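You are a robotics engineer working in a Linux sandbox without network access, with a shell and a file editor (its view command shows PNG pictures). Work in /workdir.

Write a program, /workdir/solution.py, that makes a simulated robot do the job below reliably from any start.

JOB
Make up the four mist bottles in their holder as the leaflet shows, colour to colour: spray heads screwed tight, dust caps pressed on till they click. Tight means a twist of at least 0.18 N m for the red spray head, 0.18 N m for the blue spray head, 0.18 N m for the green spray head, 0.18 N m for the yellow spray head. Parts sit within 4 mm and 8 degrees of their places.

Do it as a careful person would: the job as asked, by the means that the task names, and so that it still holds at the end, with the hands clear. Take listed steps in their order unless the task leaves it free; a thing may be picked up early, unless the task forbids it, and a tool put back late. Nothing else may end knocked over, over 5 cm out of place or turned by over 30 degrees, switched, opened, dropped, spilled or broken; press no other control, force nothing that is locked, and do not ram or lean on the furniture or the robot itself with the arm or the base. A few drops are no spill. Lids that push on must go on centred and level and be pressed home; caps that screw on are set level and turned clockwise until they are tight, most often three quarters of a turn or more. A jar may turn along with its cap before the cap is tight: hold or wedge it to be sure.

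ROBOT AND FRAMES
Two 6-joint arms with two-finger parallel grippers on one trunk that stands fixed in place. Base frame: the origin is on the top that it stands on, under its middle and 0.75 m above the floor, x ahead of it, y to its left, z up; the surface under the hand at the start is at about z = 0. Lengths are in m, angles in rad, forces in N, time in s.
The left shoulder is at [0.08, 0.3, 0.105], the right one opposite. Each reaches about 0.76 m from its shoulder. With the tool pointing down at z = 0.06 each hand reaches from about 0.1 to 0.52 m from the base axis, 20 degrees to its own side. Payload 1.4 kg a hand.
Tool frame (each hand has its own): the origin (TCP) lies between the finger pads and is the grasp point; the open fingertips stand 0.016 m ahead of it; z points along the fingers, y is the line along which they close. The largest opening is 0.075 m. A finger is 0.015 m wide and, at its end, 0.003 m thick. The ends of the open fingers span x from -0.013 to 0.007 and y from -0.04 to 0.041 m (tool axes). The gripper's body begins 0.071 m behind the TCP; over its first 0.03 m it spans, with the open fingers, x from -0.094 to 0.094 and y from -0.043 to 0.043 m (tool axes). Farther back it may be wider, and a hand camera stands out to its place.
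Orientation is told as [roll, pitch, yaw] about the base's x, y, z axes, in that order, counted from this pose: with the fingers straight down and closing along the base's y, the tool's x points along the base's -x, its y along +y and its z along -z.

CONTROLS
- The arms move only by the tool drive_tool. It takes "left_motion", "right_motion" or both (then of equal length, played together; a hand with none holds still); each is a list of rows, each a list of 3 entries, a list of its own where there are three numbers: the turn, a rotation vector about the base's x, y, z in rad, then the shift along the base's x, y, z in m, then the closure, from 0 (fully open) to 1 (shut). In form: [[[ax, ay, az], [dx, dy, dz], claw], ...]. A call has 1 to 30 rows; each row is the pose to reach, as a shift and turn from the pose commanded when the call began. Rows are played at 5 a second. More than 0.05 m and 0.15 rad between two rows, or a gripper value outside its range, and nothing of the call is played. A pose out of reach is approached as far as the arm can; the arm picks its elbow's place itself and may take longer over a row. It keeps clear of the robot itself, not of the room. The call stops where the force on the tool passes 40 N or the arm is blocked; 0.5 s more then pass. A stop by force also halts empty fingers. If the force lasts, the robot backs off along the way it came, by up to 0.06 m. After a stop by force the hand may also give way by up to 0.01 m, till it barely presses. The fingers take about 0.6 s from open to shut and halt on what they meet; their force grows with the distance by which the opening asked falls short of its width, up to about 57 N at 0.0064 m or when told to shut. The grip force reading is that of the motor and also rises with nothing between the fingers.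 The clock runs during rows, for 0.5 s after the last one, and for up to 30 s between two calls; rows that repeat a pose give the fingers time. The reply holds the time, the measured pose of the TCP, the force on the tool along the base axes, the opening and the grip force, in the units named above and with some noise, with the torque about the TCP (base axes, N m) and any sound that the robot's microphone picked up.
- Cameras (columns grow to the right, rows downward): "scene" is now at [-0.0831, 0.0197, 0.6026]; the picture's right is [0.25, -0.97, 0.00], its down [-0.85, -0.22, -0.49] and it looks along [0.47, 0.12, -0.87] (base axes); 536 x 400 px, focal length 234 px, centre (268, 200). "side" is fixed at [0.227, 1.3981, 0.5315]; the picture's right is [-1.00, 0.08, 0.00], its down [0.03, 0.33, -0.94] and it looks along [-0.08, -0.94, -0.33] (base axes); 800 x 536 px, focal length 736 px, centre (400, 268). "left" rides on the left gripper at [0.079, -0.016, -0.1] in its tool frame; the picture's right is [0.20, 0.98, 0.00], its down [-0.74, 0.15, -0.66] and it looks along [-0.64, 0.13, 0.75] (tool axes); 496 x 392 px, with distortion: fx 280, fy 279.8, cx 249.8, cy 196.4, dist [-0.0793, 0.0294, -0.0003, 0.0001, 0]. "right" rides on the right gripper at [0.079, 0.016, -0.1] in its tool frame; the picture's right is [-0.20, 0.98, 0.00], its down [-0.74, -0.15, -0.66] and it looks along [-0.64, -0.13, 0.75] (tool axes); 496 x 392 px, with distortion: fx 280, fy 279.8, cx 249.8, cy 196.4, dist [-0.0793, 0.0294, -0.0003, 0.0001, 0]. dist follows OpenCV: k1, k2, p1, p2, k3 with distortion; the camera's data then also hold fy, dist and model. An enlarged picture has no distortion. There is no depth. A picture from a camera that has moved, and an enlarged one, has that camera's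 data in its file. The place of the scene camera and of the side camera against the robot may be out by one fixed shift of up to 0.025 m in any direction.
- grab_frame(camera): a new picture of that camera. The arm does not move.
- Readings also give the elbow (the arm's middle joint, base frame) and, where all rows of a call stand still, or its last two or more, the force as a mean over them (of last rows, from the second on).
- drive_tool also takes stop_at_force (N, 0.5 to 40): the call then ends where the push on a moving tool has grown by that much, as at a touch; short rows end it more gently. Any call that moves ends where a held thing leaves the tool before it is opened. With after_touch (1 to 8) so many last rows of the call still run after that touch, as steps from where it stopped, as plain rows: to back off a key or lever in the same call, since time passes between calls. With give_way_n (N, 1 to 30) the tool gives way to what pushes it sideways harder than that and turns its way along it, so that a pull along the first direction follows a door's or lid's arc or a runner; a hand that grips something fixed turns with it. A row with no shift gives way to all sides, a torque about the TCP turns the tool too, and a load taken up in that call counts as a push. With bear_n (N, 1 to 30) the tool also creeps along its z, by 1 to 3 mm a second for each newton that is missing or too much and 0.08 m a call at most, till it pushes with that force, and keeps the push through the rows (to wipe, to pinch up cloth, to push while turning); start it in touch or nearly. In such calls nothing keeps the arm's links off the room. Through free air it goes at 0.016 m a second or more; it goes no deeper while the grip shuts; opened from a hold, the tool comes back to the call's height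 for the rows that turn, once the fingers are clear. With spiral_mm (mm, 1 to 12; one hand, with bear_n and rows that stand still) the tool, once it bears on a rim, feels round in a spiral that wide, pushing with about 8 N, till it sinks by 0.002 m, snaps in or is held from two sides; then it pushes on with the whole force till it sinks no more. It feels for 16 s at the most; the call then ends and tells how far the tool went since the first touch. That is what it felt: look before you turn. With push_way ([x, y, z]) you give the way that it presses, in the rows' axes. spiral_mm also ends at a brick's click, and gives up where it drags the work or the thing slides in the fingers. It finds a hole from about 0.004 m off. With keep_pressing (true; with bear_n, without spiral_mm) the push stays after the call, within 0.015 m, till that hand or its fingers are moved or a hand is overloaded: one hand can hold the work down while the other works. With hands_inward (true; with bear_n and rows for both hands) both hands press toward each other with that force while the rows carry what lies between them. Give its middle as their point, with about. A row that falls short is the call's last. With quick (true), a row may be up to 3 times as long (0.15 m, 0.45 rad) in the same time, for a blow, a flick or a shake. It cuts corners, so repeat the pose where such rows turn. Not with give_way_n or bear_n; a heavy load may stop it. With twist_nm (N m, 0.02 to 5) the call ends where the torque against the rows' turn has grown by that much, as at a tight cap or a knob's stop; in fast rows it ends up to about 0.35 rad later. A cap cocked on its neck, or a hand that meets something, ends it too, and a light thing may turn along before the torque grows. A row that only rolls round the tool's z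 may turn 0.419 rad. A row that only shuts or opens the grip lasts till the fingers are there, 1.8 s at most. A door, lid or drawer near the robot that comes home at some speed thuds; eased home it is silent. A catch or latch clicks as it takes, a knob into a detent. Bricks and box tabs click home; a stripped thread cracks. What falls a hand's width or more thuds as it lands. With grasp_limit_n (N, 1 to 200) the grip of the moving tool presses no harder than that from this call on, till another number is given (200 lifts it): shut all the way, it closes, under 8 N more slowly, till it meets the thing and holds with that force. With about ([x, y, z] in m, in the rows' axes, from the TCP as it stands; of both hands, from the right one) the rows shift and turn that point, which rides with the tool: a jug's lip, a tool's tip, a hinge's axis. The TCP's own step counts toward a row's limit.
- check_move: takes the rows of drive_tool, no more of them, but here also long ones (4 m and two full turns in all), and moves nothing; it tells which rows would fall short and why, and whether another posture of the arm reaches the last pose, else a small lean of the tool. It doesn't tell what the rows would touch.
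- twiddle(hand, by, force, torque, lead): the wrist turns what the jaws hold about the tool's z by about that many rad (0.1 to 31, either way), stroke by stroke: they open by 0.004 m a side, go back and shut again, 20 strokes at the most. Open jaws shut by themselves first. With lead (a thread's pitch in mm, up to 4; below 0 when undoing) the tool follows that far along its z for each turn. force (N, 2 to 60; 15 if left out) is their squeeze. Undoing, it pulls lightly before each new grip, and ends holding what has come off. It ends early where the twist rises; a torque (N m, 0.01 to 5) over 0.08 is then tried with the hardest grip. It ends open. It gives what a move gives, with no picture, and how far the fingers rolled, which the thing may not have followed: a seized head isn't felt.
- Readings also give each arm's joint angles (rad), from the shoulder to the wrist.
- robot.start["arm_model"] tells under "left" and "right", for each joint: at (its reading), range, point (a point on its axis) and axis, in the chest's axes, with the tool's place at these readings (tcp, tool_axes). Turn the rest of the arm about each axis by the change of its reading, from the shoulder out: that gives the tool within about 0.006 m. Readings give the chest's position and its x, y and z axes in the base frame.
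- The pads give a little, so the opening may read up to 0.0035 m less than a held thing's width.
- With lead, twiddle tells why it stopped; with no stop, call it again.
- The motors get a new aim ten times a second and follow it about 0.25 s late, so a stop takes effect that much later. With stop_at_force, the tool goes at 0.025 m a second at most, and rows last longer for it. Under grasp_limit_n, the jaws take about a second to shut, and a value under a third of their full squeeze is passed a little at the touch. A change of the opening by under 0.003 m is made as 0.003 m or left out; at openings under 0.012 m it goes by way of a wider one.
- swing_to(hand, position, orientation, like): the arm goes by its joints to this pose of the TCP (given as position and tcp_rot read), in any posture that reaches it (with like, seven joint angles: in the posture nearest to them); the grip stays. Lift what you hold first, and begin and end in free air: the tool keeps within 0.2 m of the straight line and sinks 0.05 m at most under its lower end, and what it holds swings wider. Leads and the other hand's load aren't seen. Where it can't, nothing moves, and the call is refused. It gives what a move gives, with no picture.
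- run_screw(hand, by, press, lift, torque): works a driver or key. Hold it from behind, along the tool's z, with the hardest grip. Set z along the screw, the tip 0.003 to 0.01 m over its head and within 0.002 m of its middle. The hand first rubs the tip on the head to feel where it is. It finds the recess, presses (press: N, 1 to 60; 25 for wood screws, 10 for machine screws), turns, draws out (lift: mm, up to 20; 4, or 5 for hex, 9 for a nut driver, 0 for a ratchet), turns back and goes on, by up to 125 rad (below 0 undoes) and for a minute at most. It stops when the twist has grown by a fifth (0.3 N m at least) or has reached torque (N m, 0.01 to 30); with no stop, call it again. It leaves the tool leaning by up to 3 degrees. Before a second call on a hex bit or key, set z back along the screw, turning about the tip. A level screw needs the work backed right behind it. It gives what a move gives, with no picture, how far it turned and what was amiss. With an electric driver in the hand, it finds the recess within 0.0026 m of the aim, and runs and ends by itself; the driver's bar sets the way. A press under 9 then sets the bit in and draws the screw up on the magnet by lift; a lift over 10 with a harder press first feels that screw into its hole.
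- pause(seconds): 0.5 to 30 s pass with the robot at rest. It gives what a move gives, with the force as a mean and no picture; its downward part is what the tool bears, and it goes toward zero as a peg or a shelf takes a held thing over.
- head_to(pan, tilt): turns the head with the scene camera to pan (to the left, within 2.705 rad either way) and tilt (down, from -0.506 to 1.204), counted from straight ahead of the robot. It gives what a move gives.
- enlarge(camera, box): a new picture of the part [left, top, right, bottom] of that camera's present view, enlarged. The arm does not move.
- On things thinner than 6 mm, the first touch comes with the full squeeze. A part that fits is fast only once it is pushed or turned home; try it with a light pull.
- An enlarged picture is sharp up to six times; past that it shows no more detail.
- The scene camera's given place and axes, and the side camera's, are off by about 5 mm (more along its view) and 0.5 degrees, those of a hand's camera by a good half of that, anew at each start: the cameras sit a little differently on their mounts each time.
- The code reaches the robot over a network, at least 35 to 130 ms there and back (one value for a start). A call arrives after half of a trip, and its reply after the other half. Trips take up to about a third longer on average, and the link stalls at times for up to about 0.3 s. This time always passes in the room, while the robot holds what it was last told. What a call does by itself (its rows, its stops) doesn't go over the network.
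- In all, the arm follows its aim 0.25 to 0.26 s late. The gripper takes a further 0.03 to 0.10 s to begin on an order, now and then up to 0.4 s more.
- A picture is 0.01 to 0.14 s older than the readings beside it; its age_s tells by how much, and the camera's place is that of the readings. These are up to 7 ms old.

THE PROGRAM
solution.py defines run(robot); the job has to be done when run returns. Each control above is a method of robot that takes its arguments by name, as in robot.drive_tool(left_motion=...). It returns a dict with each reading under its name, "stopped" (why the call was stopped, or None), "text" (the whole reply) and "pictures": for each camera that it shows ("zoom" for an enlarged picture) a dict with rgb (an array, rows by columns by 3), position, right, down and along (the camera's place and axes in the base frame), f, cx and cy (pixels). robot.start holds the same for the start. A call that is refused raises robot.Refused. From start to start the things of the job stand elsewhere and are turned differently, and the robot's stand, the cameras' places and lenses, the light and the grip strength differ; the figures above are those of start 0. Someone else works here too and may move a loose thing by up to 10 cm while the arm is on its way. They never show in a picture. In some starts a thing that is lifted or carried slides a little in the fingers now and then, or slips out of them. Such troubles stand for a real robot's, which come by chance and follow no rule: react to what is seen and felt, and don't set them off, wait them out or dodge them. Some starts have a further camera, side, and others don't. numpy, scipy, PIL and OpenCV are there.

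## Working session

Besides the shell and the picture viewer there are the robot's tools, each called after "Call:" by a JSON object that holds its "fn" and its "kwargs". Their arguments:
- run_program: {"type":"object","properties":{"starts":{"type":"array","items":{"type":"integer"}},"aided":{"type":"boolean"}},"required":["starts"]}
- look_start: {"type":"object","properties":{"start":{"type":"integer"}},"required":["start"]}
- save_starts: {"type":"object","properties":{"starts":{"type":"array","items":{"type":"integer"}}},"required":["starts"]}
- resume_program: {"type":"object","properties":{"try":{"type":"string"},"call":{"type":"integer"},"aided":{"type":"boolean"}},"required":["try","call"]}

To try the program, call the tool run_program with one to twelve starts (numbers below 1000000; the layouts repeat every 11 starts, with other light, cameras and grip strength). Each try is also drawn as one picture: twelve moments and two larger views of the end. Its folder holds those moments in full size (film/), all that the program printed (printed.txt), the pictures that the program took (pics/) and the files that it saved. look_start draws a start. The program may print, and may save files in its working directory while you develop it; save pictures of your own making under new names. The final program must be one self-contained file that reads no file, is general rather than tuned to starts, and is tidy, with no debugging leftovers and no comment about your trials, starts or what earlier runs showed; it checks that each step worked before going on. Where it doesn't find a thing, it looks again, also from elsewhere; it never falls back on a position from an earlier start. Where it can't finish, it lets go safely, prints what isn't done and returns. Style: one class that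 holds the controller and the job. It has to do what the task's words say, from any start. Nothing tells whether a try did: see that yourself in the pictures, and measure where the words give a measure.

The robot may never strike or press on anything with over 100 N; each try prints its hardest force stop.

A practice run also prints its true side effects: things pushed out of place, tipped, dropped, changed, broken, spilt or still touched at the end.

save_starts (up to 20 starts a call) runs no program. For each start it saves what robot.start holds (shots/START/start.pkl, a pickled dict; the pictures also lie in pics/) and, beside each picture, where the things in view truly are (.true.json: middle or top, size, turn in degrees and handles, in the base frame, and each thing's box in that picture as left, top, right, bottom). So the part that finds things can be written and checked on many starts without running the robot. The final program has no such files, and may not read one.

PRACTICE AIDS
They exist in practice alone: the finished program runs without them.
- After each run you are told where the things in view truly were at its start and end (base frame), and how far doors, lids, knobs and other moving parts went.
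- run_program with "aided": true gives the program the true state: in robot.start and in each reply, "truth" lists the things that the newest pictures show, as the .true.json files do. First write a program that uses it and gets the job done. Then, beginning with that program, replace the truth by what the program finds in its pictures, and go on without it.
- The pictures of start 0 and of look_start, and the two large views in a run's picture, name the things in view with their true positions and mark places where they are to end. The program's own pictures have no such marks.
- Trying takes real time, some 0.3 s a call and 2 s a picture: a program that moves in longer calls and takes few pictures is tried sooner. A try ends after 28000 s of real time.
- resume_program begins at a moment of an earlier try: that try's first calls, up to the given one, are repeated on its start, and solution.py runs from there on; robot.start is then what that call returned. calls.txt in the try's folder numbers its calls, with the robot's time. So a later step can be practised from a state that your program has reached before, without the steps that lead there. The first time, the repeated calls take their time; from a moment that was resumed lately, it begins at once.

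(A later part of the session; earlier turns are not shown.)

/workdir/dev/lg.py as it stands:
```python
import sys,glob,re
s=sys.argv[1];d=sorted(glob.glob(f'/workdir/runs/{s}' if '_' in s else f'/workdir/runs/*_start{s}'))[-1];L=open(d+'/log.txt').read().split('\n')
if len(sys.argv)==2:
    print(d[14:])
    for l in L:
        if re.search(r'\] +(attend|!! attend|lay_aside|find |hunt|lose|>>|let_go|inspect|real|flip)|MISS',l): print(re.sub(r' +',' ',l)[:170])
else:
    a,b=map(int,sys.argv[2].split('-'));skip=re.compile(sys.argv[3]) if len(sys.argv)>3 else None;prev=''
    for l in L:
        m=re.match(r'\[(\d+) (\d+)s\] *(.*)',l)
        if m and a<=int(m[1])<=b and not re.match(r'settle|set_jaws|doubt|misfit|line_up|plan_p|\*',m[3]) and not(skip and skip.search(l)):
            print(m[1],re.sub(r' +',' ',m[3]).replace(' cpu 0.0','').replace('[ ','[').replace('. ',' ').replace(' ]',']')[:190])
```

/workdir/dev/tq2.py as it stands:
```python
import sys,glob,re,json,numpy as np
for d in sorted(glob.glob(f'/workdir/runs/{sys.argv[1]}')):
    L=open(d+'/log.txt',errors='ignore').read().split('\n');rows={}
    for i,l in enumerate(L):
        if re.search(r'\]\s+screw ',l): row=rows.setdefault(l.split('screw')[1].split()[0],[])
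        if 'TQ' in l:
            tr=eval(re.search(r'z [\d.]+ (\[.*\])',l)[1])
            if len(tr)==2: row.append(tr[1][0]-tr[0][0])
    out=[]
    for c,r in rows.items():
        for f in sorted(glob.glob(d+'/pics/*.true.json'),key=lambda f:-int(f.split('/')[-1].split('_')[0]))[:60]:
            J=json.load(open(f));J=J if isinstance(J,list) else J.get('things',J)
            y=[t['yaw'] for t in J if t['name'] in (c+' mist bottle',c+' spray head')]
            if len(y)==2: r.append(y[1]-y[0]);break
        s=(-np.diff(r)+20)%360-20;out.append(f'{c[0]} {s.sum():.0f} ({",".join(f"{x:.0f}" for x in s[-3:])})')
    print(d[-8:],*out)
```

Call:
{"fn": "run_program", "kwargs": {"starts": [96,97,98,99,100,101,102,103,104,105,106], "aided": true}}

```text
start 96: the program ran to its end; ended at 2210 s after 1490 calls; force stops 1, the hardest at 40 N; side effects: none; picture: runs/047_start96/film.png
truly, at the start (base frame, m): bottle holder middle [0.282, -0.13, 0.02], turned -90.0 degrees; red mist bottle middle [0.426, -0.15, 0.068], turned 36.0 degrees; dip tube middle [0.309, -0.407, 0.077], turned -75.0 degrees; blue mist bottle middle [0.385, 0.135, 0.068], turned -85.0 degrees; dip tube middle [0.321, -0.453, 0.077], turned -75.0 degrees; green mist bottle middle [0.203, 0.188, 0.068], turned 53.0 degrees; dip tube middle [0.334, -0.5, 0.077], turned -75.0 degrees; yellow mist bottle middle [0.183, -0.132, 0.068], turned 96.0 degrees; dip tube middle [0.346, -0.546, 0.077], turned -75.0 degrees; red spray head middle [0.021, -0.569, 0.013], turned 132.0 degrees; red dust cap middle [0.54, -0.465, 0.012], turned 17.0 degrees; blue spray head middle [0.418, -0.283, 0.013], turned 117.0 degrees; blue dust cap middle [0.429, -0.221, 0.012],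 turned -145.0 degrees; green spray head middle [0.178, -0.202, 0.013], turned -102.0 degrees; green dust cap middle [0.315, -0.667, 0.012], turned 25.0 degrees; yellow spray head middle [0.185, -0.592, 0.013], turned -93.0 degrees
truly, at the end (base frame, m): bottle holder middle [0.284, -0.13, 0.02], turned -90.0 degrees; red mist bottle middle [0.286, -0.017, 0.073], turned 12.0 degrees; dip tube middle [0.285, -0.243, 0.09], turned -85.0 degrees; blue mist bottle middle [0.285, -0.092, 0.073], turned 163.0 degrees; dip tube middle [0.286, -0.091, 0.09], turned -66.0 degrees; green mist bottle middle [0.284, -0.167, 0.073], turned -70.0 degrees; dip tube middle [0.285, -0.167, 0.09], turned -97.0 degrees; yellow mist bottle middle [0.285, -0.244, 0.073], turned 55.0 degrees; dip tube middle [0.287, -0.017, 0.09], turned -47.0 degrees; red spray head middle [0.286, -0.017, 0.147], turned -37.0 degrees; red dust cap middle [0.286, -0.017, 0.159], turned 22.0 degrees; blue spray head middle [0.285, -0.092, 0.147], turned -30.0 degrees; blue dust cap middle [0.285, -0.092, 0.159], turned 98.0 degrees; green spray head middle [0.284, -0.167, 0.147], turned -114.0 degrees; green dust cap middle [0.284, -0.167, 0.159], turned 79.0 degrees; yellow spray head middle [0.285, -0.244, 0.147], turned -44.0 degrees
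All four bottles are made up.

start 97: the program ran to its end; ended at 2213 s after 1526 calls; force stops 1, the hardest at 40 N; side effects: none; picture: runs/047_start97/film.png
truly, at the start (base frame, m): bottle holder middle [0.185, 0.505, 0.02], turned 175.0 degrees; red mist bottle middle [0.397, 0.55, 0.068], turned -145.0 degrees; dip tube middle [0.393, 0.106, 0.077], turned -89.0 degrees; blue mist bottle middle [0.293, 0.72, 0.068], turned -133.0 degrees; dip tube middle [0.394, 0.058, 0.077], turned -89.0 degrees; green mist bottle middle [0.211, 0.871, 0.068], turned 95.0 degrees; dip tube middle [0.395, 0.01, 0.077], turned -89.0 degrees; yellow mist bottle middle [0.087, 0.663, 0.068], turned 98.0 degrees; dip tube middle [0.396, -0.038, 0.077], turned -89.0 degrees; red spray head middle [0.232, 0.391, 0.013], turned -43.0 degrees; red dust cap middle [0.313, 0.345, 0.012], turned -156.0 degrees; blue spray head middle [0.167, -0.108, 0.013], turned -123.0 degrees; blue dust cap middle [0.169, 0.088, 0.012], turned -107.0 degrees; green spray head middle [0.362, 0.323, 0.013], turned 179.0 degrees; green dust cap middle [0.253, -0.003, 0.012], turned 51.0 degrees; yellow spray head middle [0.212, 0.198, 0.013], turned -80.0 degrees
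truly, at the end (base frame, m): bottle holder middle [0.185, 0.506, 0.02], turned 175.0 degrees; red mist bottle middle [0.3, 0.495, 0.073], turned 152.0 degrees; dip tube middle [0.225, 0.503, 0.09], turned -75.0 degrees; blue mist bottle middle [0.224, 0.503, 0.073], turned 148.0 degrees; dip tube middle [0.301, 0.496, 0.09], turned -83.0 degrees; green mist bottle middle [0.148, 0.51, 0.073], turned -48.0 degrees; dip tube middle [0.071, 0.518, 0.09], turned -98.0 degrees; yellow mist bottle middle [0.071, 0.518, 0.073], turned 17.0 degrees; dip tube middle [0.147, 0.511, 0.09], turned -42.0 degrees; red spray head middle [0.3, 0.495, 0.147], turned 68.0 degrees; red dust cap middle [0.3, 0.495, 0.159], turned -178.0 degrees; blue spray head middle [0.224, 0.503, 0.147], turned 83.0 degrees; blue dust cap middle [0.224, 0.503, 0.159], turned 167.0 degrees; green spray head middle [0.148, 0.51, 0.147], turned 11.0 degrees; green dust cap middle [0.148, 0.51, 0.16], turned -179.0 degrees; yellow spray head middle [0.071, 0.518, 0.147], turned -60.0 degrees
Not done: green dust cap of the green bottle

start 98: the program ran to its end; ended at 2889 s after 2170 calls; force stops 2, the hardest at 40 N; side effects: none; picture: runs/047_start98/film.png
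truly, at the start (base frame, m): bottle holder middle [0.286, 0.22, 0.02], turned -29.0 degrees; red mist bottle middle [0.524, 0.554, 0.068], turned -59.0 degrees; dip tube middle [0.269, -0.036, 0.077], turned -150.0 degrees; blue mist bottle middle [0.584, 0.412, 0.068], turned 35.0 degrees; dip tube middle [0.228, -0.06, 0.077], turned -150.0 degrees; green mist bottle middle [0.643, 0.582, 0.068], turned -65.0 degrees; dip tube middle [0.186, -0.085, 0.077], turned -150.0 degrees; yellow mist bottle middle [0.501, 0.272, 0.068], turned 123.0 degrees; dip tube middle [0.145, -0.109, 0.077], turned -150.0 degrees; red spray head middle [0.281, -0.198, 0.013], turned -39.0 degrees; red dust cap middle [0.035, 0.103, 0.012], turned 168.0 degrees; blue spray head middle [0.018, -0.158, 0.013], turned 130.0 degrees; blue dust cap middle [0.099, 0.122, 0.012], turned 127.0 degrees; green spray head middle [0.054, -0.085, 0.013], turned 56.0 degrees; green dust cap middle [0.32, -0.107, 0.012], turned -88.0 degrees; yellow spray head middle [0.132, 0.184, 0.013], turned -172.0 degrees
truly, at the end (base frame, m): bottle holder middle [0.293, 0.23, 0.02], turned -34.0 degrees; red mist bottle middle [0.199, 0.294, 0.073], turned 154.0 degrees; dip tube middle [0.261, 0.25, 0.09], turned 52.0 degrees; blue mist bottle middle [0.261, 0.251, 0.073], turned -173.0 degrees; dip tube middle [0.2, 0.293, 0.09], turned 68.0 degrees; green mist bottle middle [0.326, 0.209, 0.073], turned -117.0 degrees; dip tube middle [0.389, 0.168, 0.09], turned -170.0 degrees; yellow mist bottle middle [0.388, 0.168, 0.073], turned 32.0 degrees; dip tube middle [0.327, 0.209, 0.09], turned -173.0 degrees; red spray head middle [0.199, 0.294, 0.147], turned -74.0 degrees; red dust cap middle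 [0.199, 0.294, 0.159], turned 167.0 degrees; blue spray head middle [0.261, 0.251, 0.147], turned -101.0 degrees; blue dust cap middle [0.261, 0.251, 0.159], turned 148.0 degrees; green spray head middle [0.326, 0.209, 0.147], turned -42.0 degrees; green dust cap middle [0.326, 0.209, 0.16], turned 123.0 degrees; yellow spray head middle [0.388, 0.168, 0.147], turned -16.0 degrees
All four bottles are made up.

start 99: the program ran to its end; ended at 2239 s after 1600 calls; force stops 1, the hardest at 40 N; side effects: none; picture: runs/047_start99/film.png
truly, at the start (base frame, m): bottle holder middle [0.321, 0.141, 0.02], turned -90.0 degrees; red mist bottle middle [0.12, 0.133, 0.068], turned -8.0 degrees; dip tube middle [0.404, -0.169, 0.077], turned -65.0 degrees; blue mist bottle middle [0.16, 0.603, 0.068], turned 49.0 degrees; dip tube middle [0.425, -0.212, 0.077], turned -65.0 degrees; green mist bottle middle [0.121, 0.4, 0.068], turned -137.0 degrees; dip tube middle [0.445, -0.256, 0.077], turned -65.0 degrees; yellow mist bottle middle [0.209, 0.262, 0.068], turned 36.0 degrees; dip tube middle [0.465, -0.299, 0.077], turned -65.0 degrees; red spray head middle [0.423, -0.023, 0.013], turned 131.0 degrees; red dust cap middle [0.244, -0.393, 0.012], turned 89.0 degrees; blue spray head middle [0.143, -0.389, 0.013], turned -119.0 degrees; blue dust cap middle [0.319, -0.331, 0.012], turned -140.0 degrees; green spray head middle [0.194, 0.025, 0.013], turned -9.0 degrees; green dust cap middle [0.26, -0.063, 0.012], turned 169.0 degrees; yellow spray head middle [0.161, -0.124, 0.013], turned 70.0 degrees
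truly, at the end (base frame, m): bottle holder middle [0.325, 0.14, 0.02], turned -91.0 degrees; red mist bottle middle [0.326, 0.255, 0.073], turned -43.0 degrees; dip tube middle [0.325, 0.026, 0.09], turned -112.0 degrees; blue mist bottle middle [0.326, 0.179, 0.073], turned -140.0 degrees; dip tube middle [0.326, 0.104, 0.09], turned -128.0 degrees; green mist bottle middle [0.325, 0.103, 0.073], turned 33.0 degrees; dip tube middle [0.326, 0.179, 0.09], turned -145.0 degrees; yellow mist bottle middle [0.325, 0.026, 0.073], turned -64.0 degrees; dip tube middle [0.327, 0.255, 0.09], turned -112.0 degrees; red spray head middle [0.326, 0.255, 0.147], turned -80.0 degrees; red dust cap middle [0.326, 0.255, 0.159], turned 110.0 degrees; blue spray head middle [0.326, 0.179, 0.147], turned -28.0 degrees; blue dust cap middle [0.326, 0.179, 0.159], turned 79.0 degrees; green spray head middle [0.325, 0.103, 0.147], turned -53.0 degrees; green dust cap middle [0.325, 0.103, 0.159], turned 113.0 degrees; yellow spray head middle [0.325, 0.026, 0.147], turned 4.0 degrees
All four bottles are made up.

start 100: the program ran to its end; ended at 2336 s after 1648 calls; force stops 2, the hardest at 40 N; side effects: none; picture: runs/047_start100/film.png
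truly, at the start (base frame, m): bottle holder middle [0.282, -0.167, 0.02], turned 10.0 degrees; red mist bottle middle [0.159, -0.062, 0.068], turned -15.0 degrees; dip tube middle [0.369, -0.389, 0.077], turned -87.0 degrees; blue mist bottle middle [0.251, 0.257, 0.068], turned 1.0 degrees; dip tube middle [0.372, -0.437, 0.077], turned -87.0 degrees; green mist bottle middle [0.378, 0.07, 0.068], turned 14.0 degrees; dip tube middle [0.375, -0.485, 0.077], turned -87.0 degrees; yellow mist bottle middle [0.247, 0.167, 0.068], turned 8.0 degrees; dip tube middle [0.378, -0.533, 0.077], turned -87.0 degrees; red spray head middle [0.281, -0.479, 0.013], turned 87.0 degrees; red dust cap middle [0.281, -0.546, 0.012], turned 173.0 degrees; blue spray head middle [0.077, -0.587, 0.013], turned -102.0 degrees; blue dust cap middle [0.272, -0.65, 0.012], turned -162.0 degrees; green spray head middle [0.236, -0.294, 0.013], turned -119.0 degrees; green dust cap middle [0.229, -0.383, 0.012], turned -112.0 degrees; yellow spray head middle [0.498, -0.497, 0.013], turned -48.0 degrees
truly, at the end (base frame, m): bottle holder middle [0.283, -0.165, 0.02], turned 9.0 degrees; red mist bottle middle [0.171, -0.182, 0.073], turned -85.0 degrees; dip tube middle [0.396, -0.145, 0.09], turned -73.0 degrees; blue mist bottle middle [0.246, -0.169, 0.073], turned -108.0 degrees; dip tube middle [0.172, -0.182, 0.09], turned 170.0 degrees; green mist bottle middle [0.321, -0.158, 0.073], turned -117.0 degrees; dip tube middle [0.322, -0.158, 0.09], turned -99.0 degrees; yellow mist bottle middle [0.396, -0.145, 0.073], turned -134.0 degrees; dip tube middle [0.247, -0.169, 0.09], turned -84.0 degrees; red spray head middle [0.171, -0.182, 0.147], turned -101.0 degrees; red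 dust cap middle [0.171, -0.182, 0.159], turned 11.0 degrees; blue spray head middle [0.246, -0.169, 0.147], turned -13.0 degrees; blue dust cap middle [0.246, -0.169, 0.159], turned 159.0 degrees; green spray head middle [0.321, -0.158, 0.147], turned -152.0 degrees; green dust cap middle [0.321, -0.158, 0.159], turned 161.0 degrees; yellow spray head middle [0.396, -0.145, 0.147], turned -146.0 degrees
All four bottles are made up.

start 101: the program ran to its end; ended at 2363 s after 1533 calls; force stops 1, the hardest at 40 N; side effects: none; picture: runs/047_start101/film.png
truly, at the start (base frame, m): bottle holder middle [0.285, -0.228, 0.02], turned -85.0 degrees; red mist bottle middle [0.125, -0.094, 0.068], turned 108.0 degrees; dip tube middle [0.351, -0.504, 0.077], turned -93.0 degrees; blue mist bottle middle [0.246, 0.053, 0.068], turned -77.0 degrees; dip tube middle [0.348, -0.552, 0.077], turned -93.0 degrees; green mist bottle middle [0.082, 0.093, 0.068], turned -55.0 degrees; dip tube middle [0.346, -0.6, 0.077], turned -93.0 degrees; yellow mist bottle middle [0.129, 0.022, 0.023], turned 2.0 degrees; dip tube middle [0.343, -0.648, 0.077], turned -93.0 degrees; red spray head middle [0.428, -0.611, 0.013], turned -129.0 degrees; red dust cap middle [0.202, -0.399, 0.012], turned -11.0 degrees; blue spray head middle [0.195, -0.633, 0.013], turned 9.0 degrees; blue dust cap middle [0.142, -0.189, 0.012], turned 95.0 degrees; green spray head middle [0.359, -0.738, 0.013], turned 146.0 degrees; green dust cap middle [0.208, -0.536, 0.012], turned -168.0 degrees; yellow spray head middle [0.1, -0.441, 0.013], turned -132.0 degrees
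truly, at the end (base frame, m): bottle holder middle [0.287, -0.228, 0.02], turned -84.0 degrees; red mist bottle middle [0.276, -0.113, 0.073], turned 22.0 degrees; dip tube middle [0.275, -0.113, 0.09], turned -43.0 degrees; blue mist bottle middle [0.283, -0.189, 0.073], turned -147.0 degrees; dip tube middle [0.284, -0.189, 0.09], turned -61.0 degrees; green mist bottle middle [0.289, -0.264, 0.073], turned -178.0 degrees; dip tube middle [0.29, -0.265, 0.09], turned -111.0 degrees; yellow mist bottle middle [0.299, -0.342, 0.073], turned 59.0 degrees; dip tube middle [0.3, -0.342, 0.09], turned -113.0 degrees; red spray head middle [0.276, -0.113, 0.147], turned -114.0 degrees; red dust cap middle [0.276, -0.113, 0.16], turned 113.0 degrees; blue spray head middle [0.283, -0.189, 0.147], turned -23.0 degrees; blue dust cap middle [0.283, -0.189, 0.159], turned 90.0 degrees; green spray head middle [0.289, -0.264, 0.147], turned -64.0 degrees; green dust cap middle [0.289, -0.264, 0.159], turned 63.0 degrees; yellow spray head middle [0.299, -0.342, 0.147], turned -7.0 degrees
All four bottles are made up.

start 102: the program ran to its end; ended at 2275 s after 1529 calls; force stops 0; side effects: none; picture: runs/047_start102/film.png
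truly, at the start (base frame, m): bottle holder middle [0.282, 0.17, 0.02], turned -90.0 degrees; red mist bottle middle [0.213, 0.406, 0.068], turned 157.0 degrees; dip tube middle [0.369, -0.08, 0.077], turned -84.0 degrees; blue mist bottle middle [0.367, 0.243, 0.068], turned -170.0 degrees; dip tube middle [0.375, -0.128, 0.077], turned -84.0 degrees; green mist bottle middle [0.312, 0.494, 0.068], turned -66.0 degrees; dip tube middle [0.38, -0.176, 0.077], turned -84.0 degrees; yellow mist bottle middle [0.264, 0.591, 0.068], turned -174.0 degrees; dip tube middle [0.386, -0.224, 0.077], turned -84.0 degrees; red spray head middle [0.136, 0.17, 0.013], turned -20.0 degrees; red dust cap middle [0.392, 0.156, 0.012], turned 84.0 degrees; blue spray head middle [0.456, -0.118, 0.013], turned -30.0 degrees; blue dust cap middle [0.204, 0.125, 0.012], turned 174.0 degrees; green spray head middle [0.159, -0.325, 0.013], turned 138.0 degrees; green dust cap middle [0.371, 0.084, 0.012], turned -169.0 degrees; yellow spray head middle [0.055, -0.085, 0.013], turned -10.0 degrees
truly, at the end (base frame, m): bottle holder middle [0.285, 0.17, 0.02], turned -90.0 degrees; red mist bottle middle [0.286, 0.284, 0.073], turned 51.0 degrees; dip tube middle [0.286, 0.206, 0.09], turned 170.0 degrees; blue mist bottle middle [0.286, 0.207, 0.073], turned 10.0 degrees; dip tube middle [0.286, 0.132, 0.09], turned -104.0 degrees; green mist bottle middle [0.285, 0.132, 0.073], turned 147.0 degrees; dip tube middle [0.287, 0.284, 0.09], turned -81.0 degrees; yellow mist bottle middle [0.286, 0.055, 0.073], turned 18.0 degrees; dip tube middle [0.287, 0.054, 0.09], turned -138.0 degrees; red spray head middle [0.286, 0.284, 0.147], turned -6.0 degrees; red dust cap middle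 [0.286, 0.284, 0.159], turned 109.0 degrees; blue spray head middle [0.286, 0.207, 0.147], turned -125.0 degrees; blue dust cap middle [0.286, 0.207, 0.159], turned 116.0 degrees; green spray head middle [0.285, 0.132, 0.147], turned -33.0 degrees; green dust cap middle [0.285, 0.132, 0.159], turned 100.0 degrees; yellow spray head middle [0.286, 0.055, 0.147], turned 34.0 degrees
All four bottles are made up.

start 103: the program ran to its end; ended at 2605 s after 1860 calls; force stops 3, the hardest at 40 N; side effects: none; picture: runs/047_start103/film.png
truly, at the start (base frame, m): bottle holder middle [0.274, 0.053, 0.02], turned -89.0 degrees; red mist bottle middle [0.236, 0.256, 0.068], turned 88.0 degrees; dip tube middle [0.359, -0.231, 0.077], turned -92.0 degrees; blue mist bottle middle [0.406, 0.037, 0.068], turned 10.0 degrees; dip tube middle [0.357, -0.279, 0.077], turned -92.0 degrees; green mist bottle middle [0.188, 0.425, 0.068], turned -2.0 degrees; dip tube middle [0.356, -0.327, 0.077], turned -92.0 degrees; yellow mist bottle middle [0.138, 0.102, 0.068], turned 103.0 degrees; dip tube middle [0.355, -0.375, 0.077], turned -92.0 degrees; red spray head middle [0.367, -0.142, 0.013], turned -163.0 degrees; red dust cap middle [0.246, -0.158, 0.012], turned -141.0 degrees; blue spray head middle [0.461, -0.207, 0.013], turned -106.0 degrees; blue dust cap middle [0.044, -0.141, 0.012], turned 169.0 degrees; green spray head middle [0.144, 0.029, 0.013], turned -70.0 degrees; green dust cap middle [0.166, -0.341, 0.012], turned 113.0 degrees; yellow spray head middle [0.412, -0.055, 0.013], turned -74.0 degrees
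truly, at the end (base frame, m): bottle holder middle [0.262, 0.07, 0.02], turned -88.0 degrees; red mist bottle middle [0.259, 0.183, 0.073], turned -52.0 degrees; dip tube middle [0.264, -0.043, 0.09], turned -163.0 degrees; blue mist bottle middle [0.261, 0.108, 0.073], turned -171.0 degrees; dip tube middle [0.263, 0.034, 0.09], turned -85.0 degrees; green mist bottle middle [0.263, 0.033, 0.073], turned 176.0 degrees; dip tube middle [0.322, 0.221, 0.007], turned -155.0 degrees; yellow mist bottle middle [0.265, -0.044, 0.073], turned 20.0 degrees; dip tube middle [0.261, 0.107, 0.09], turned -142.0 degrees; red spray head middle [0.259, 0.183, 0.147], turned -29.0 degrees; red dust cap middle [0.259, 0.183, 0.159], turned 121.0 degrees; blue spray head middle [0.261, 0.108, 0.147], turned -96.0 degrees; blue dust cap middle [0.261, 0.108, 0.159], turned 87.0 degrees; green spray head middle [0.263, 0.033, 0.147], turned -89.0 degrees; green dust cap middle [0.263, 0.033, 0.16], turned 70.0 degrees; yellow spray head middle [0.265, -0.044, 0.147], turned -70.0 degrees
All four bottles are made up.

start 104: the program ran to its end; ended at 2038 s after 1335 calls; force stops 0; side effects: none; picture: runs/047_start104/film.png
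truly, at the start (base frame, m): bottle holder middle [0.324, 0.195, 0.02], turned 89.0 degrees; red mist bottle middle [0.298, 0.414, 0.068], turned -153.0 degrees; dip tube middle [0.432, -0.085, 0.077], turned -90.0 degrees; blue mist bottle middle [0.09, 0.157, 0.068], turned -154.0 degrees; dip tube middle [0.433, -0.133, 0.077], turned -90.0 degrees; green mist bottle middle [0.192, 0.491, 0.068], turned 122.0 degrees; dip tube middle [0.434, -0.182, 0.077], turned -89.0 degrees; yellow mist bottle middle [0.418, 0.419, 0.068], turned 122.0 degrees; dip tube middle [0.434, -0.228, 0.077], turned -90.0 degrees; red spray head middle [0.424, 0.051, 0.013], turned -125.0 degrees; red dust cap middle [0.26, -0.141, 0.012], turned 18.0 degrees; blue spray head middle [0.179, -0.136, 0.013], turned 156.0 degrees; blue dust cap middle [0.163, 0.112, 0.012], turned -126.0 degrees; green spray head middle [0.422, 0.162, 0.013], turned 91.0 degrees; green dust cap middle [0.22, 0.012, 0.012], turned -123.0 degrees; yellow spray head middle [0.156, 0.037, 0.013], turned 161.0 degrees
truly, at the end (base frame, m): bottle holder middle [0.326, 0.195, 0.02], turned 89.0 degrees; red mist bottle middle [0.325, 0.081, 0.073], turned 85.0 degrees; dip tube middle [0.328, 0.232, 0.09], turned -106.0 degrees; blue mist bottle middle [0.325, 0.157, 0.073], turned 147.0 degrees; dip tube middle [0.326, 0.157, 0.09], turned -124.0 degrees; green mist bottle middle [0.327, 0.233, 0.073], turned -33.0 degrees; dip tube middle [0.325, 0.08, 0.09], turned -148.0 degrees; yellow mist bottle middle [0.329, 0.307, 0.073], turned 69.0 degrees; dip tube middle [0.33, 0.307, 0.09], turned -94.0 degrees; red spray head middle [0.325, 0.081, 0.147], turned 30.0 degrees; red dust cap middle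 [0.325, 0.081, 0.159], turned -103.0 degrees; blue spray head middle [0.325, 0.157, 0.147], turned -21.0 degrees; blue dust cap middle [0.325, 0.157, 0.159], turned 100.0 degrees; green spray head middle [0.327, 0.233, 0.147], turned -4.0 degrees; green dust cap middle [0.327, 0.233, 0.159], turned 114.0 degrees; yellow spray head middle [0.329, 0.307, 0.147], turned -95.0 degrees
All four bottles are made up.

start 105: the program ran to its end; ended at 2386 s after 1668 calls; force stops 0; side effects: none; picture: runs/047_start105/film.png
truly, at the start (base frame, m): bottle holder middle [0.361, 0.022, 0.02], turned 97.0 degrees; red mist bottle middle [0.223, 0.397, 0.068], turned -138.0 degrees; dip tube middle [0.381, -0.288, 0.077], turned -98.0 degrees; blue mist bottle middle [0.135, 0.037, 0.068], turned -118.0 degrees; dip tube middle [0.375, -0.336, 0.077], turned -98.0 degrees; green mist bottle middle [0.355, 0.25, 0.068], turned 53.0 degrees; dip tube middle [0.369, -0.383, 0.077], turned -98.0 degrees; yellow mist bottle middle [0.2, 0.125, 0.068], turned 179.0 degrees; dip tube middle [0.362, -0.431, 0.077], turned -98.0 degrees; red spray head middle [0.26, -0.172, 0.013], turned -180.0 degrees; red dust cap middle [0.293, -0.411, 0.012], turned 136.0 degrees; blue spray head middle [0.154, -0.226, 0.013], turned -77.0 degrees; blue dust cap middle [0.092, -0.033, 0.012], turned 102.0 degrees; green spray head middle [0.346, -0.216, 0.013], turned 35.0 degrees; yellow spray head middle [0.486, -0.251, 0.013], turned -119.0 degrees; yellow dust cap middle [0.215, -0.089, 0.012], turned 19.0 degrees
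truly, at the end (base frame, m): bottle holder middle [0.364, 0.023, 0.02], turned 97.0 degrees; red mist bottle middle [0.379, -0.089, 0.073], turned 52.0 degrees; dip tube middle [0.379, -0.089, 0.09], turned -145.0 degrees; blue mist bottle middle [0.37, -0.014, 0.073], turned -155.0 degrees; dip tube middle [0.37, -0.013, 0.09], turned -104.0 degrees; green mist bottle middle [0.361, 0.062, 0.073], turned -52.0 degrees; dip tube middle [0.362, 0.061, 0.09], turned -124.0 degrees; yellow mist bottle middle [0.352, 0.136, 0.073], turned 128.0 degrees; dip tube middle [0.353, 0.135, 0.09], turned -130.0 degrees; red spray head middle [0.379, -0.089, 0.147], turned -46.0 degrees; red dust cap middle [0.379, -0.089, 0.16], turned 77.0 degrees; blue spray head middle [0.37, -0.014, 0.147], turned -84.0 degrees; blue dust cap middle [0.37, -0.014, 0.159], turned 82.0 degrees; green spray head middle [0.361, 0.062, 0.147], turned -59.0 degrees; green dust cap middle [0.361, 0.062, 0.159], turned 121.0 degrees; yellow spray head middle [0.352, 0.136, 0.147], turned -45.0 degrees
All four bottles are made up.

start 106: the program ran to its end; ended at 2144 s after 1392 calls; force stops 0; side effects: none; picture: runs/047_start106/film.png
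truly, at the start (base frame, m): bottle holder middle [0.287, 0.288, 0.02], turned -92.0 degrees; red mist bottle middle [0.332, 0.682, 0.068], turned -36.0 degrees; dip tube middle [0.427, -0.003, 0.077], turned -87.0 degrees; blue mist bottle middle [0.299, 0.536, 0.068], turned -126.0 degrees; dip tube middle [0.429, -0.051, 0.077], turned -87.0 degrees; green mist bottle middle [0.09, 0.497, 0.068], turned 141.0 degrees; dip tube middle [0.431, -0.099, 0.077], turned -87.0 degrees; yellow mist bottle middle [0.203, 0.399, 0.068], turned -90.0 degrees; dip tube middle [0.433, -0.147, 0.077], turned -87.0 degrees; red spray head middle [0.189, 0.146, 0.013], turned 56.0 degrees; red dust cap middle [0.384, 0.126, 0.012], turned -23.0 degrees; blue spray head middle [0.134, -0.217, 0.013], turned -47.0 degrees; blue dust cap middle [0.38, 0.25, 0.012], turned 177.0 degrees; green spray head middle [0.096, 0.118, 0.013], turned -43.0 degrees; green dust cap middle [0.247, 0.053, 0.012], turned -166.0 degrees; yellow spray head middle [0.117, -0.005, 0.013], turned -21.0 degrees
truly, at the end (base frame, m): bottle holder middle [0.288, 0.288, 0.02], turned -93.0 degrees; red mist bottle middle [0.294, 0.403, 0.073], turned -144.0 degrees; blue mist bottle middle [0.29, 0.326, 0.073], turned 140.0 degrees; dip tube middle [0.291, 0.326, 0.09], turned -111.0 degrees; green mist bottle middle [0.287, 0.249, 0.073], turned -103.0 degrees; dip tube middle [0.294, 0.402, 0.09], turned -87.0 degrees; yellow mist bottle middle [0.284, 0.173, 0.073], turned 87.0 degrees; dip tube middle [0.287, 0.248, 0.09], turned -151.0 degrees; red spray head middle [0.294, 0.403, 0.147], turned -77.0 degrees; red dust cap middle [0.294, 0.403, 0.159], turned 63.0 degrees; blue spray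 head middle [0.29, 0.326, 0.147], turned -15.0 degrees; blue dust cap middle [0.29, 0.326, 0.159], turned 63.0 degrees; green spray head middle [0.287, 0.249, 0.147], turned -28.0 degrees; green dust cap middle [0.287, 0.249, 0.159], turned 115.0 degrees; yellow spray head middle [0.284, 0.173, 0.147], turned -35.0 degrees; yellow dust cap middle [0.284, 0.173, 0.159], turned 110.0 degrees
All four bottles are made up.
```

```bash
cd /workdir/dev; export PYTHONPATH=$PYTHONPATH:/workdir/dev:/workdir; python ev.py 047; grep TIPPED ../runs/047*/log.txt | cut -c13-120 | head -20; python tq2.py '047_*' | sed 's/ ([^)]*)//g' | tr '\n' ' '
```

```text
047_start100 OK | 724 F40 x2
047_start101 OK | 1331 F40
047_start102 OK | 
047_start103 OK | 239 right hand is blocked | 337 bottle holder is not | 338 find bottle holder | 342 find_moved bottle holder | 985 F40 x3 | 1139 ghe does not go onto its seat
047_start104 OK | 1115 rca is not | 1269 find rca
047_start105 OK | 
047_start106 OK | 
047_start96 OK | 613 F40
047_start97 Not done: green dust cap of the green bottle | 769 F40 | 1046 yhe is not | 1048 find yhe | 1313 gca does not click x6
047_start98 OK | 837 BLK x5 | 892 rhe does not get tight | 1104 F40 x2 | 1721 REACH x14 | 1969 BLK
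047_start99 OK | 167 left hand is blocked | 650 F40
start101/log.txt:[459 669s]      TIPPED red mist bottle 0.48->0.82 7
start102/log.txt:[236 328s]      TIPPED red mist bottle 0.62->0.89 0
start102/log.txt:[285 379s]      TIPPED blue mist bottle 0.26->0.85 7
start102/log.txt:[295 390s]      TIPPED blue mist bottle 0.36->0.87 0
start102/log.txt:[438 570s]      TIPPED red mist bottle 0.23->0.81 0
start103/log.txt:[251 340s]      TIPPED red mist bottle 0.13->0.96 16
start103/log.txt:[269 366s]      TIPPED blue mist bottle 0.21->0.83 7
start103/log.txt:[294 403s]      TIPPED green mist bottle 0.54->0.88 7
start103/log.txt:[351 486s]    TIPPED yellow mist bottle 0.14->0.89 16
start103/log.txt:[351 486s]    TIPPED green mist bottle 0.25->0.88 16
start103/log.txt:[351 486s]    TIPPED blue mist bottle 0.26->0.93 16
start103/log.txt:[384 528s]    TIPPED green mist bottle 0.20->0.81 7
start103/log.txt:[386 534s]     TIPPED yellow mist bottle 0.37->0.80 7
start103/log.txt:[396 546s]     TIPPED green mist bottle 0.49->0.88 0
start96/log.txt:[692 966s]      TIPPED blue mist bottle 0.38->0.87 7
start96/log.txt:[1055 1559s]      TIPPED yellow mist bottle 0.68->0.88 0
start98/log.txt:[315 391s]      TIPPED blue mist bottle 0.56->0.87 7
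start99/log.txt:[308 416s]      TIPPED red mist bottle 0.35->0.90 0
start100 r 1151 b 1152 g 1152 y 1153 start101 r 1153 b 1143 g 1152 y 1153 start102 r 1156 b 1152 g 1153 y 1152 start103 r 1080 b 1151 g 1152 y 1153 start104 r 1153 b 1152 g 1146 y 1153 start105 r 1153 b 1155 g 1151 y 1152 start106 r 1153 b 1153 g 1153 y 1152 _start96 r 1151 b 1152 g 1153 y 1144 _start97 r 1153 b 1155 g 1154 y 1153 _start98 r 1155 b 1155 g 1157 y 1153 _start99 r 1154 b 1152 g 1143 y 1151 
```

```bash
cd /workdir/dev; export PYTHONPATH=$PYTHONPATH:/workdir/dev:/workdir; python lg.py 047_start103 195-262 'route|gap' | cut -c1-175
```

```text
195 see#195 right f262 0.2s ra:0.99/1 tu:0.85/13 tu:0.75/1 tu:0.80/1 tu:0.78/1 | tu E[-1.5 0.4 -0] 0d 
199 left [-0.3 0.4 2.5] [-0.1 -0.4 -0.3] F [0.2, 1.0, -0.7]
200 see#200 right f617 0.1s ra:0.99/1 tu:0.80/6 tu:0.86/3 tu:0.85/4 | tu E[-1.6 0.2 -0.3] 0d 
203 left [-0.5 -0.2 -0.4] [-0 0 0.2] F [-0.8, 0.1, 0.5]
207 left [0.1 0.4 -0.4] [-0 0.2 0.1] F [-1.0, 0.9, 1.6]
209 left [-2.7 -0.8 1.3] [0.1 -0.2 -0.6] F [-0.4, -0.1, -0.3]
210 see#210 right f394 0.1s tu:0.76/2 | tu E[-3.1 1.2 -0.3] 1d 
210 deliver dip tube
210 -> [0 0 0.] 0.7944
210 put_down right red mist bottle [0 0 19.]
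213 see#213 right f262 0.1s tu:0.77/1 | tu E[-0.8 -1.8 -1.6] 1d rbo E[4.4 4.7 -0.2] 0d MISS
214 left [-0.2 -0.5 -0.1] [-0.1 0 -0] F [0.9, 1.4, 0.9]
215 see#215 right f472 0.1s tu:0.77/2 | tu E[-0.7 -2.1 -0.7] 1d rbo E[4.4 4.7 -0.2] 0d MISS
215 -> 0.007171
216 see#216 scene f1588 0.3s ho:0.86/8 rbo:0.92/6 bbo:0.90/21 ~tu:0.47/1 | tu E[-1 -2.2 -0.8] 1d rbo E[4.6 8.2 -0.4] 0d MISS
216 -> 0.0071
216 take_view left [0.27, 0.16, 0.15]
219 see#219 left f819 1.2s ~rbo:0.19/0 tu:0.91/6 ~bbo:0.36/1 | tu E[-0.6 -0 -2.4] 1d 
219 -> 0.002516
219 -> 0.002516
222 left [-0.1 -0.2 0.2] [-0.1 0.1 0] F [-0.5, -3.7, -2.6]
223 see#223 right f478 0.1s tu:0.74/1 | tu E[-1.2 0.5 -2.2] 0d rbo E[4.8 8.2 -0.4] 0d MISS
223 -> 0.002521
224 see#224 scene f1588 0.1s ho:0.96/1 rbo:0.91/4 bbo:0.92/2 tu:0.56/5 | tu E[-4.3 2.4 -2.2] 0d rbo E[4.6 8.3 -0.3] 0d 
224 -> 0.001681
228 left [0.4 0.3 1.6] [0.1 -0.1 -0.3] F [-0.8, 0.4, 1.7]
229 see#229 right f481 0.1s tu:0.76/0 | tu E[-2.2 0.8 -2.5] 1d rbo E[4.6 8.3 -0.3] 0d MISS
229 -> 0.001739
230 see#230 scene f1592 0.2s ho:0.97/1 rbo:0.90/2 bbo:0.94/2 tu:0.58/11 | tu E[-3.3 1.6 -2.4] 1d rbo E[4.5 8.3 -0.3] 0d 
230 -> 0.00164
230 -> 0.00164
236 left [0.4 -0.2 -1.3] [-0.2 0.1 0] F [0.4, 3.6, 1.3]
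239 !! settle RuntimeError('the right hand is blocked')
239 !! line_up RuntimeError('the right hand is blocked')
239 !! put_down RuntimeError('the right hand is blocked')
239 !! deliver RuntimeError('the right hand is blocked')
239 !! attend RuntimeError('the right hand is blocked')
239 recover
242 left [1 0.9 -0.2] [0.1 -0 -0.1] F [-0.3, 0.6, -2.6]
242 attend dip tube
242 deliver dip tube
242 -> [0 0 0.] 0.7491
242 put_down right red mist bottle [0 0 19.]
245 see#245 right f262 0.1s tu:0.78/1 | tu E[-5.7 0.1 -2.2] 2d rbo E[16.5 16.3 -4.3] 20d MISS
249 left [0 -1 -0.6] [-0.2 -0.1 -0.3] F [0.0, 1.0, 0.8]
250 see#250 right f476 0.1s tu:0.80/1 | tu E[-4 -1.7 -2.2] 2d rbo E[16.5 16.3 -4.3] 20d MISS
250 -> 0.004543
251 TIPPED red mist bottle 0.13->0.96 16
251 see#251 scene f1592 0.9s ho:0.97/2 rbo:0.96/11 ~bbo:0.40/1 tu:0.79/2 | tu E[0.8 4.7 -2.7] 4d rbo E[4.2 9.2 -0.4] 32d 
251 -> 0.005644
251 take_view left [0.27, 0.17, 0.15]
253 see#253 left f818 1.0s ~rbo:0.19/1 tu:0.89/11 | tu E[-5.1 3.7 -2.1] 2d 
253 -> 0.002807
257 left [-0.3 0.3 0.2] [-0 0.1 0.1] F [-0.6, -0.2, 1.1]
258 see#258 right f465 0.1s tu:0.76/12 | tu E[-5.5 3.3 -1] 9d rbo E[4.2 9 -0.4] 32d MISS
258 -> 0.003208
259 see#259 scene f1592 0.2s ~ho:0.98/1 rbo:0.94/0 ~tu:0.34/4 | tu E[-5.5 3.3 -1] 9d rbo E[4.2 9.1 -0.3] 32d MISS
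259 -> 0.002967
259 take_view left [0.27, 0.17, 0.15]
262 see#262 left f706 2.9s rhe:0.96/9 bhe:0.83/1 ~yhe:0.45/3 ~ho:0.42/2 ~rbo:0.18/0 ~bbo:0.15/0 ~gbo:0.24/1 tu:0.89/12 | tu E[-1.5 3.3 2.5] 9d 
262 -> 0.002422
```

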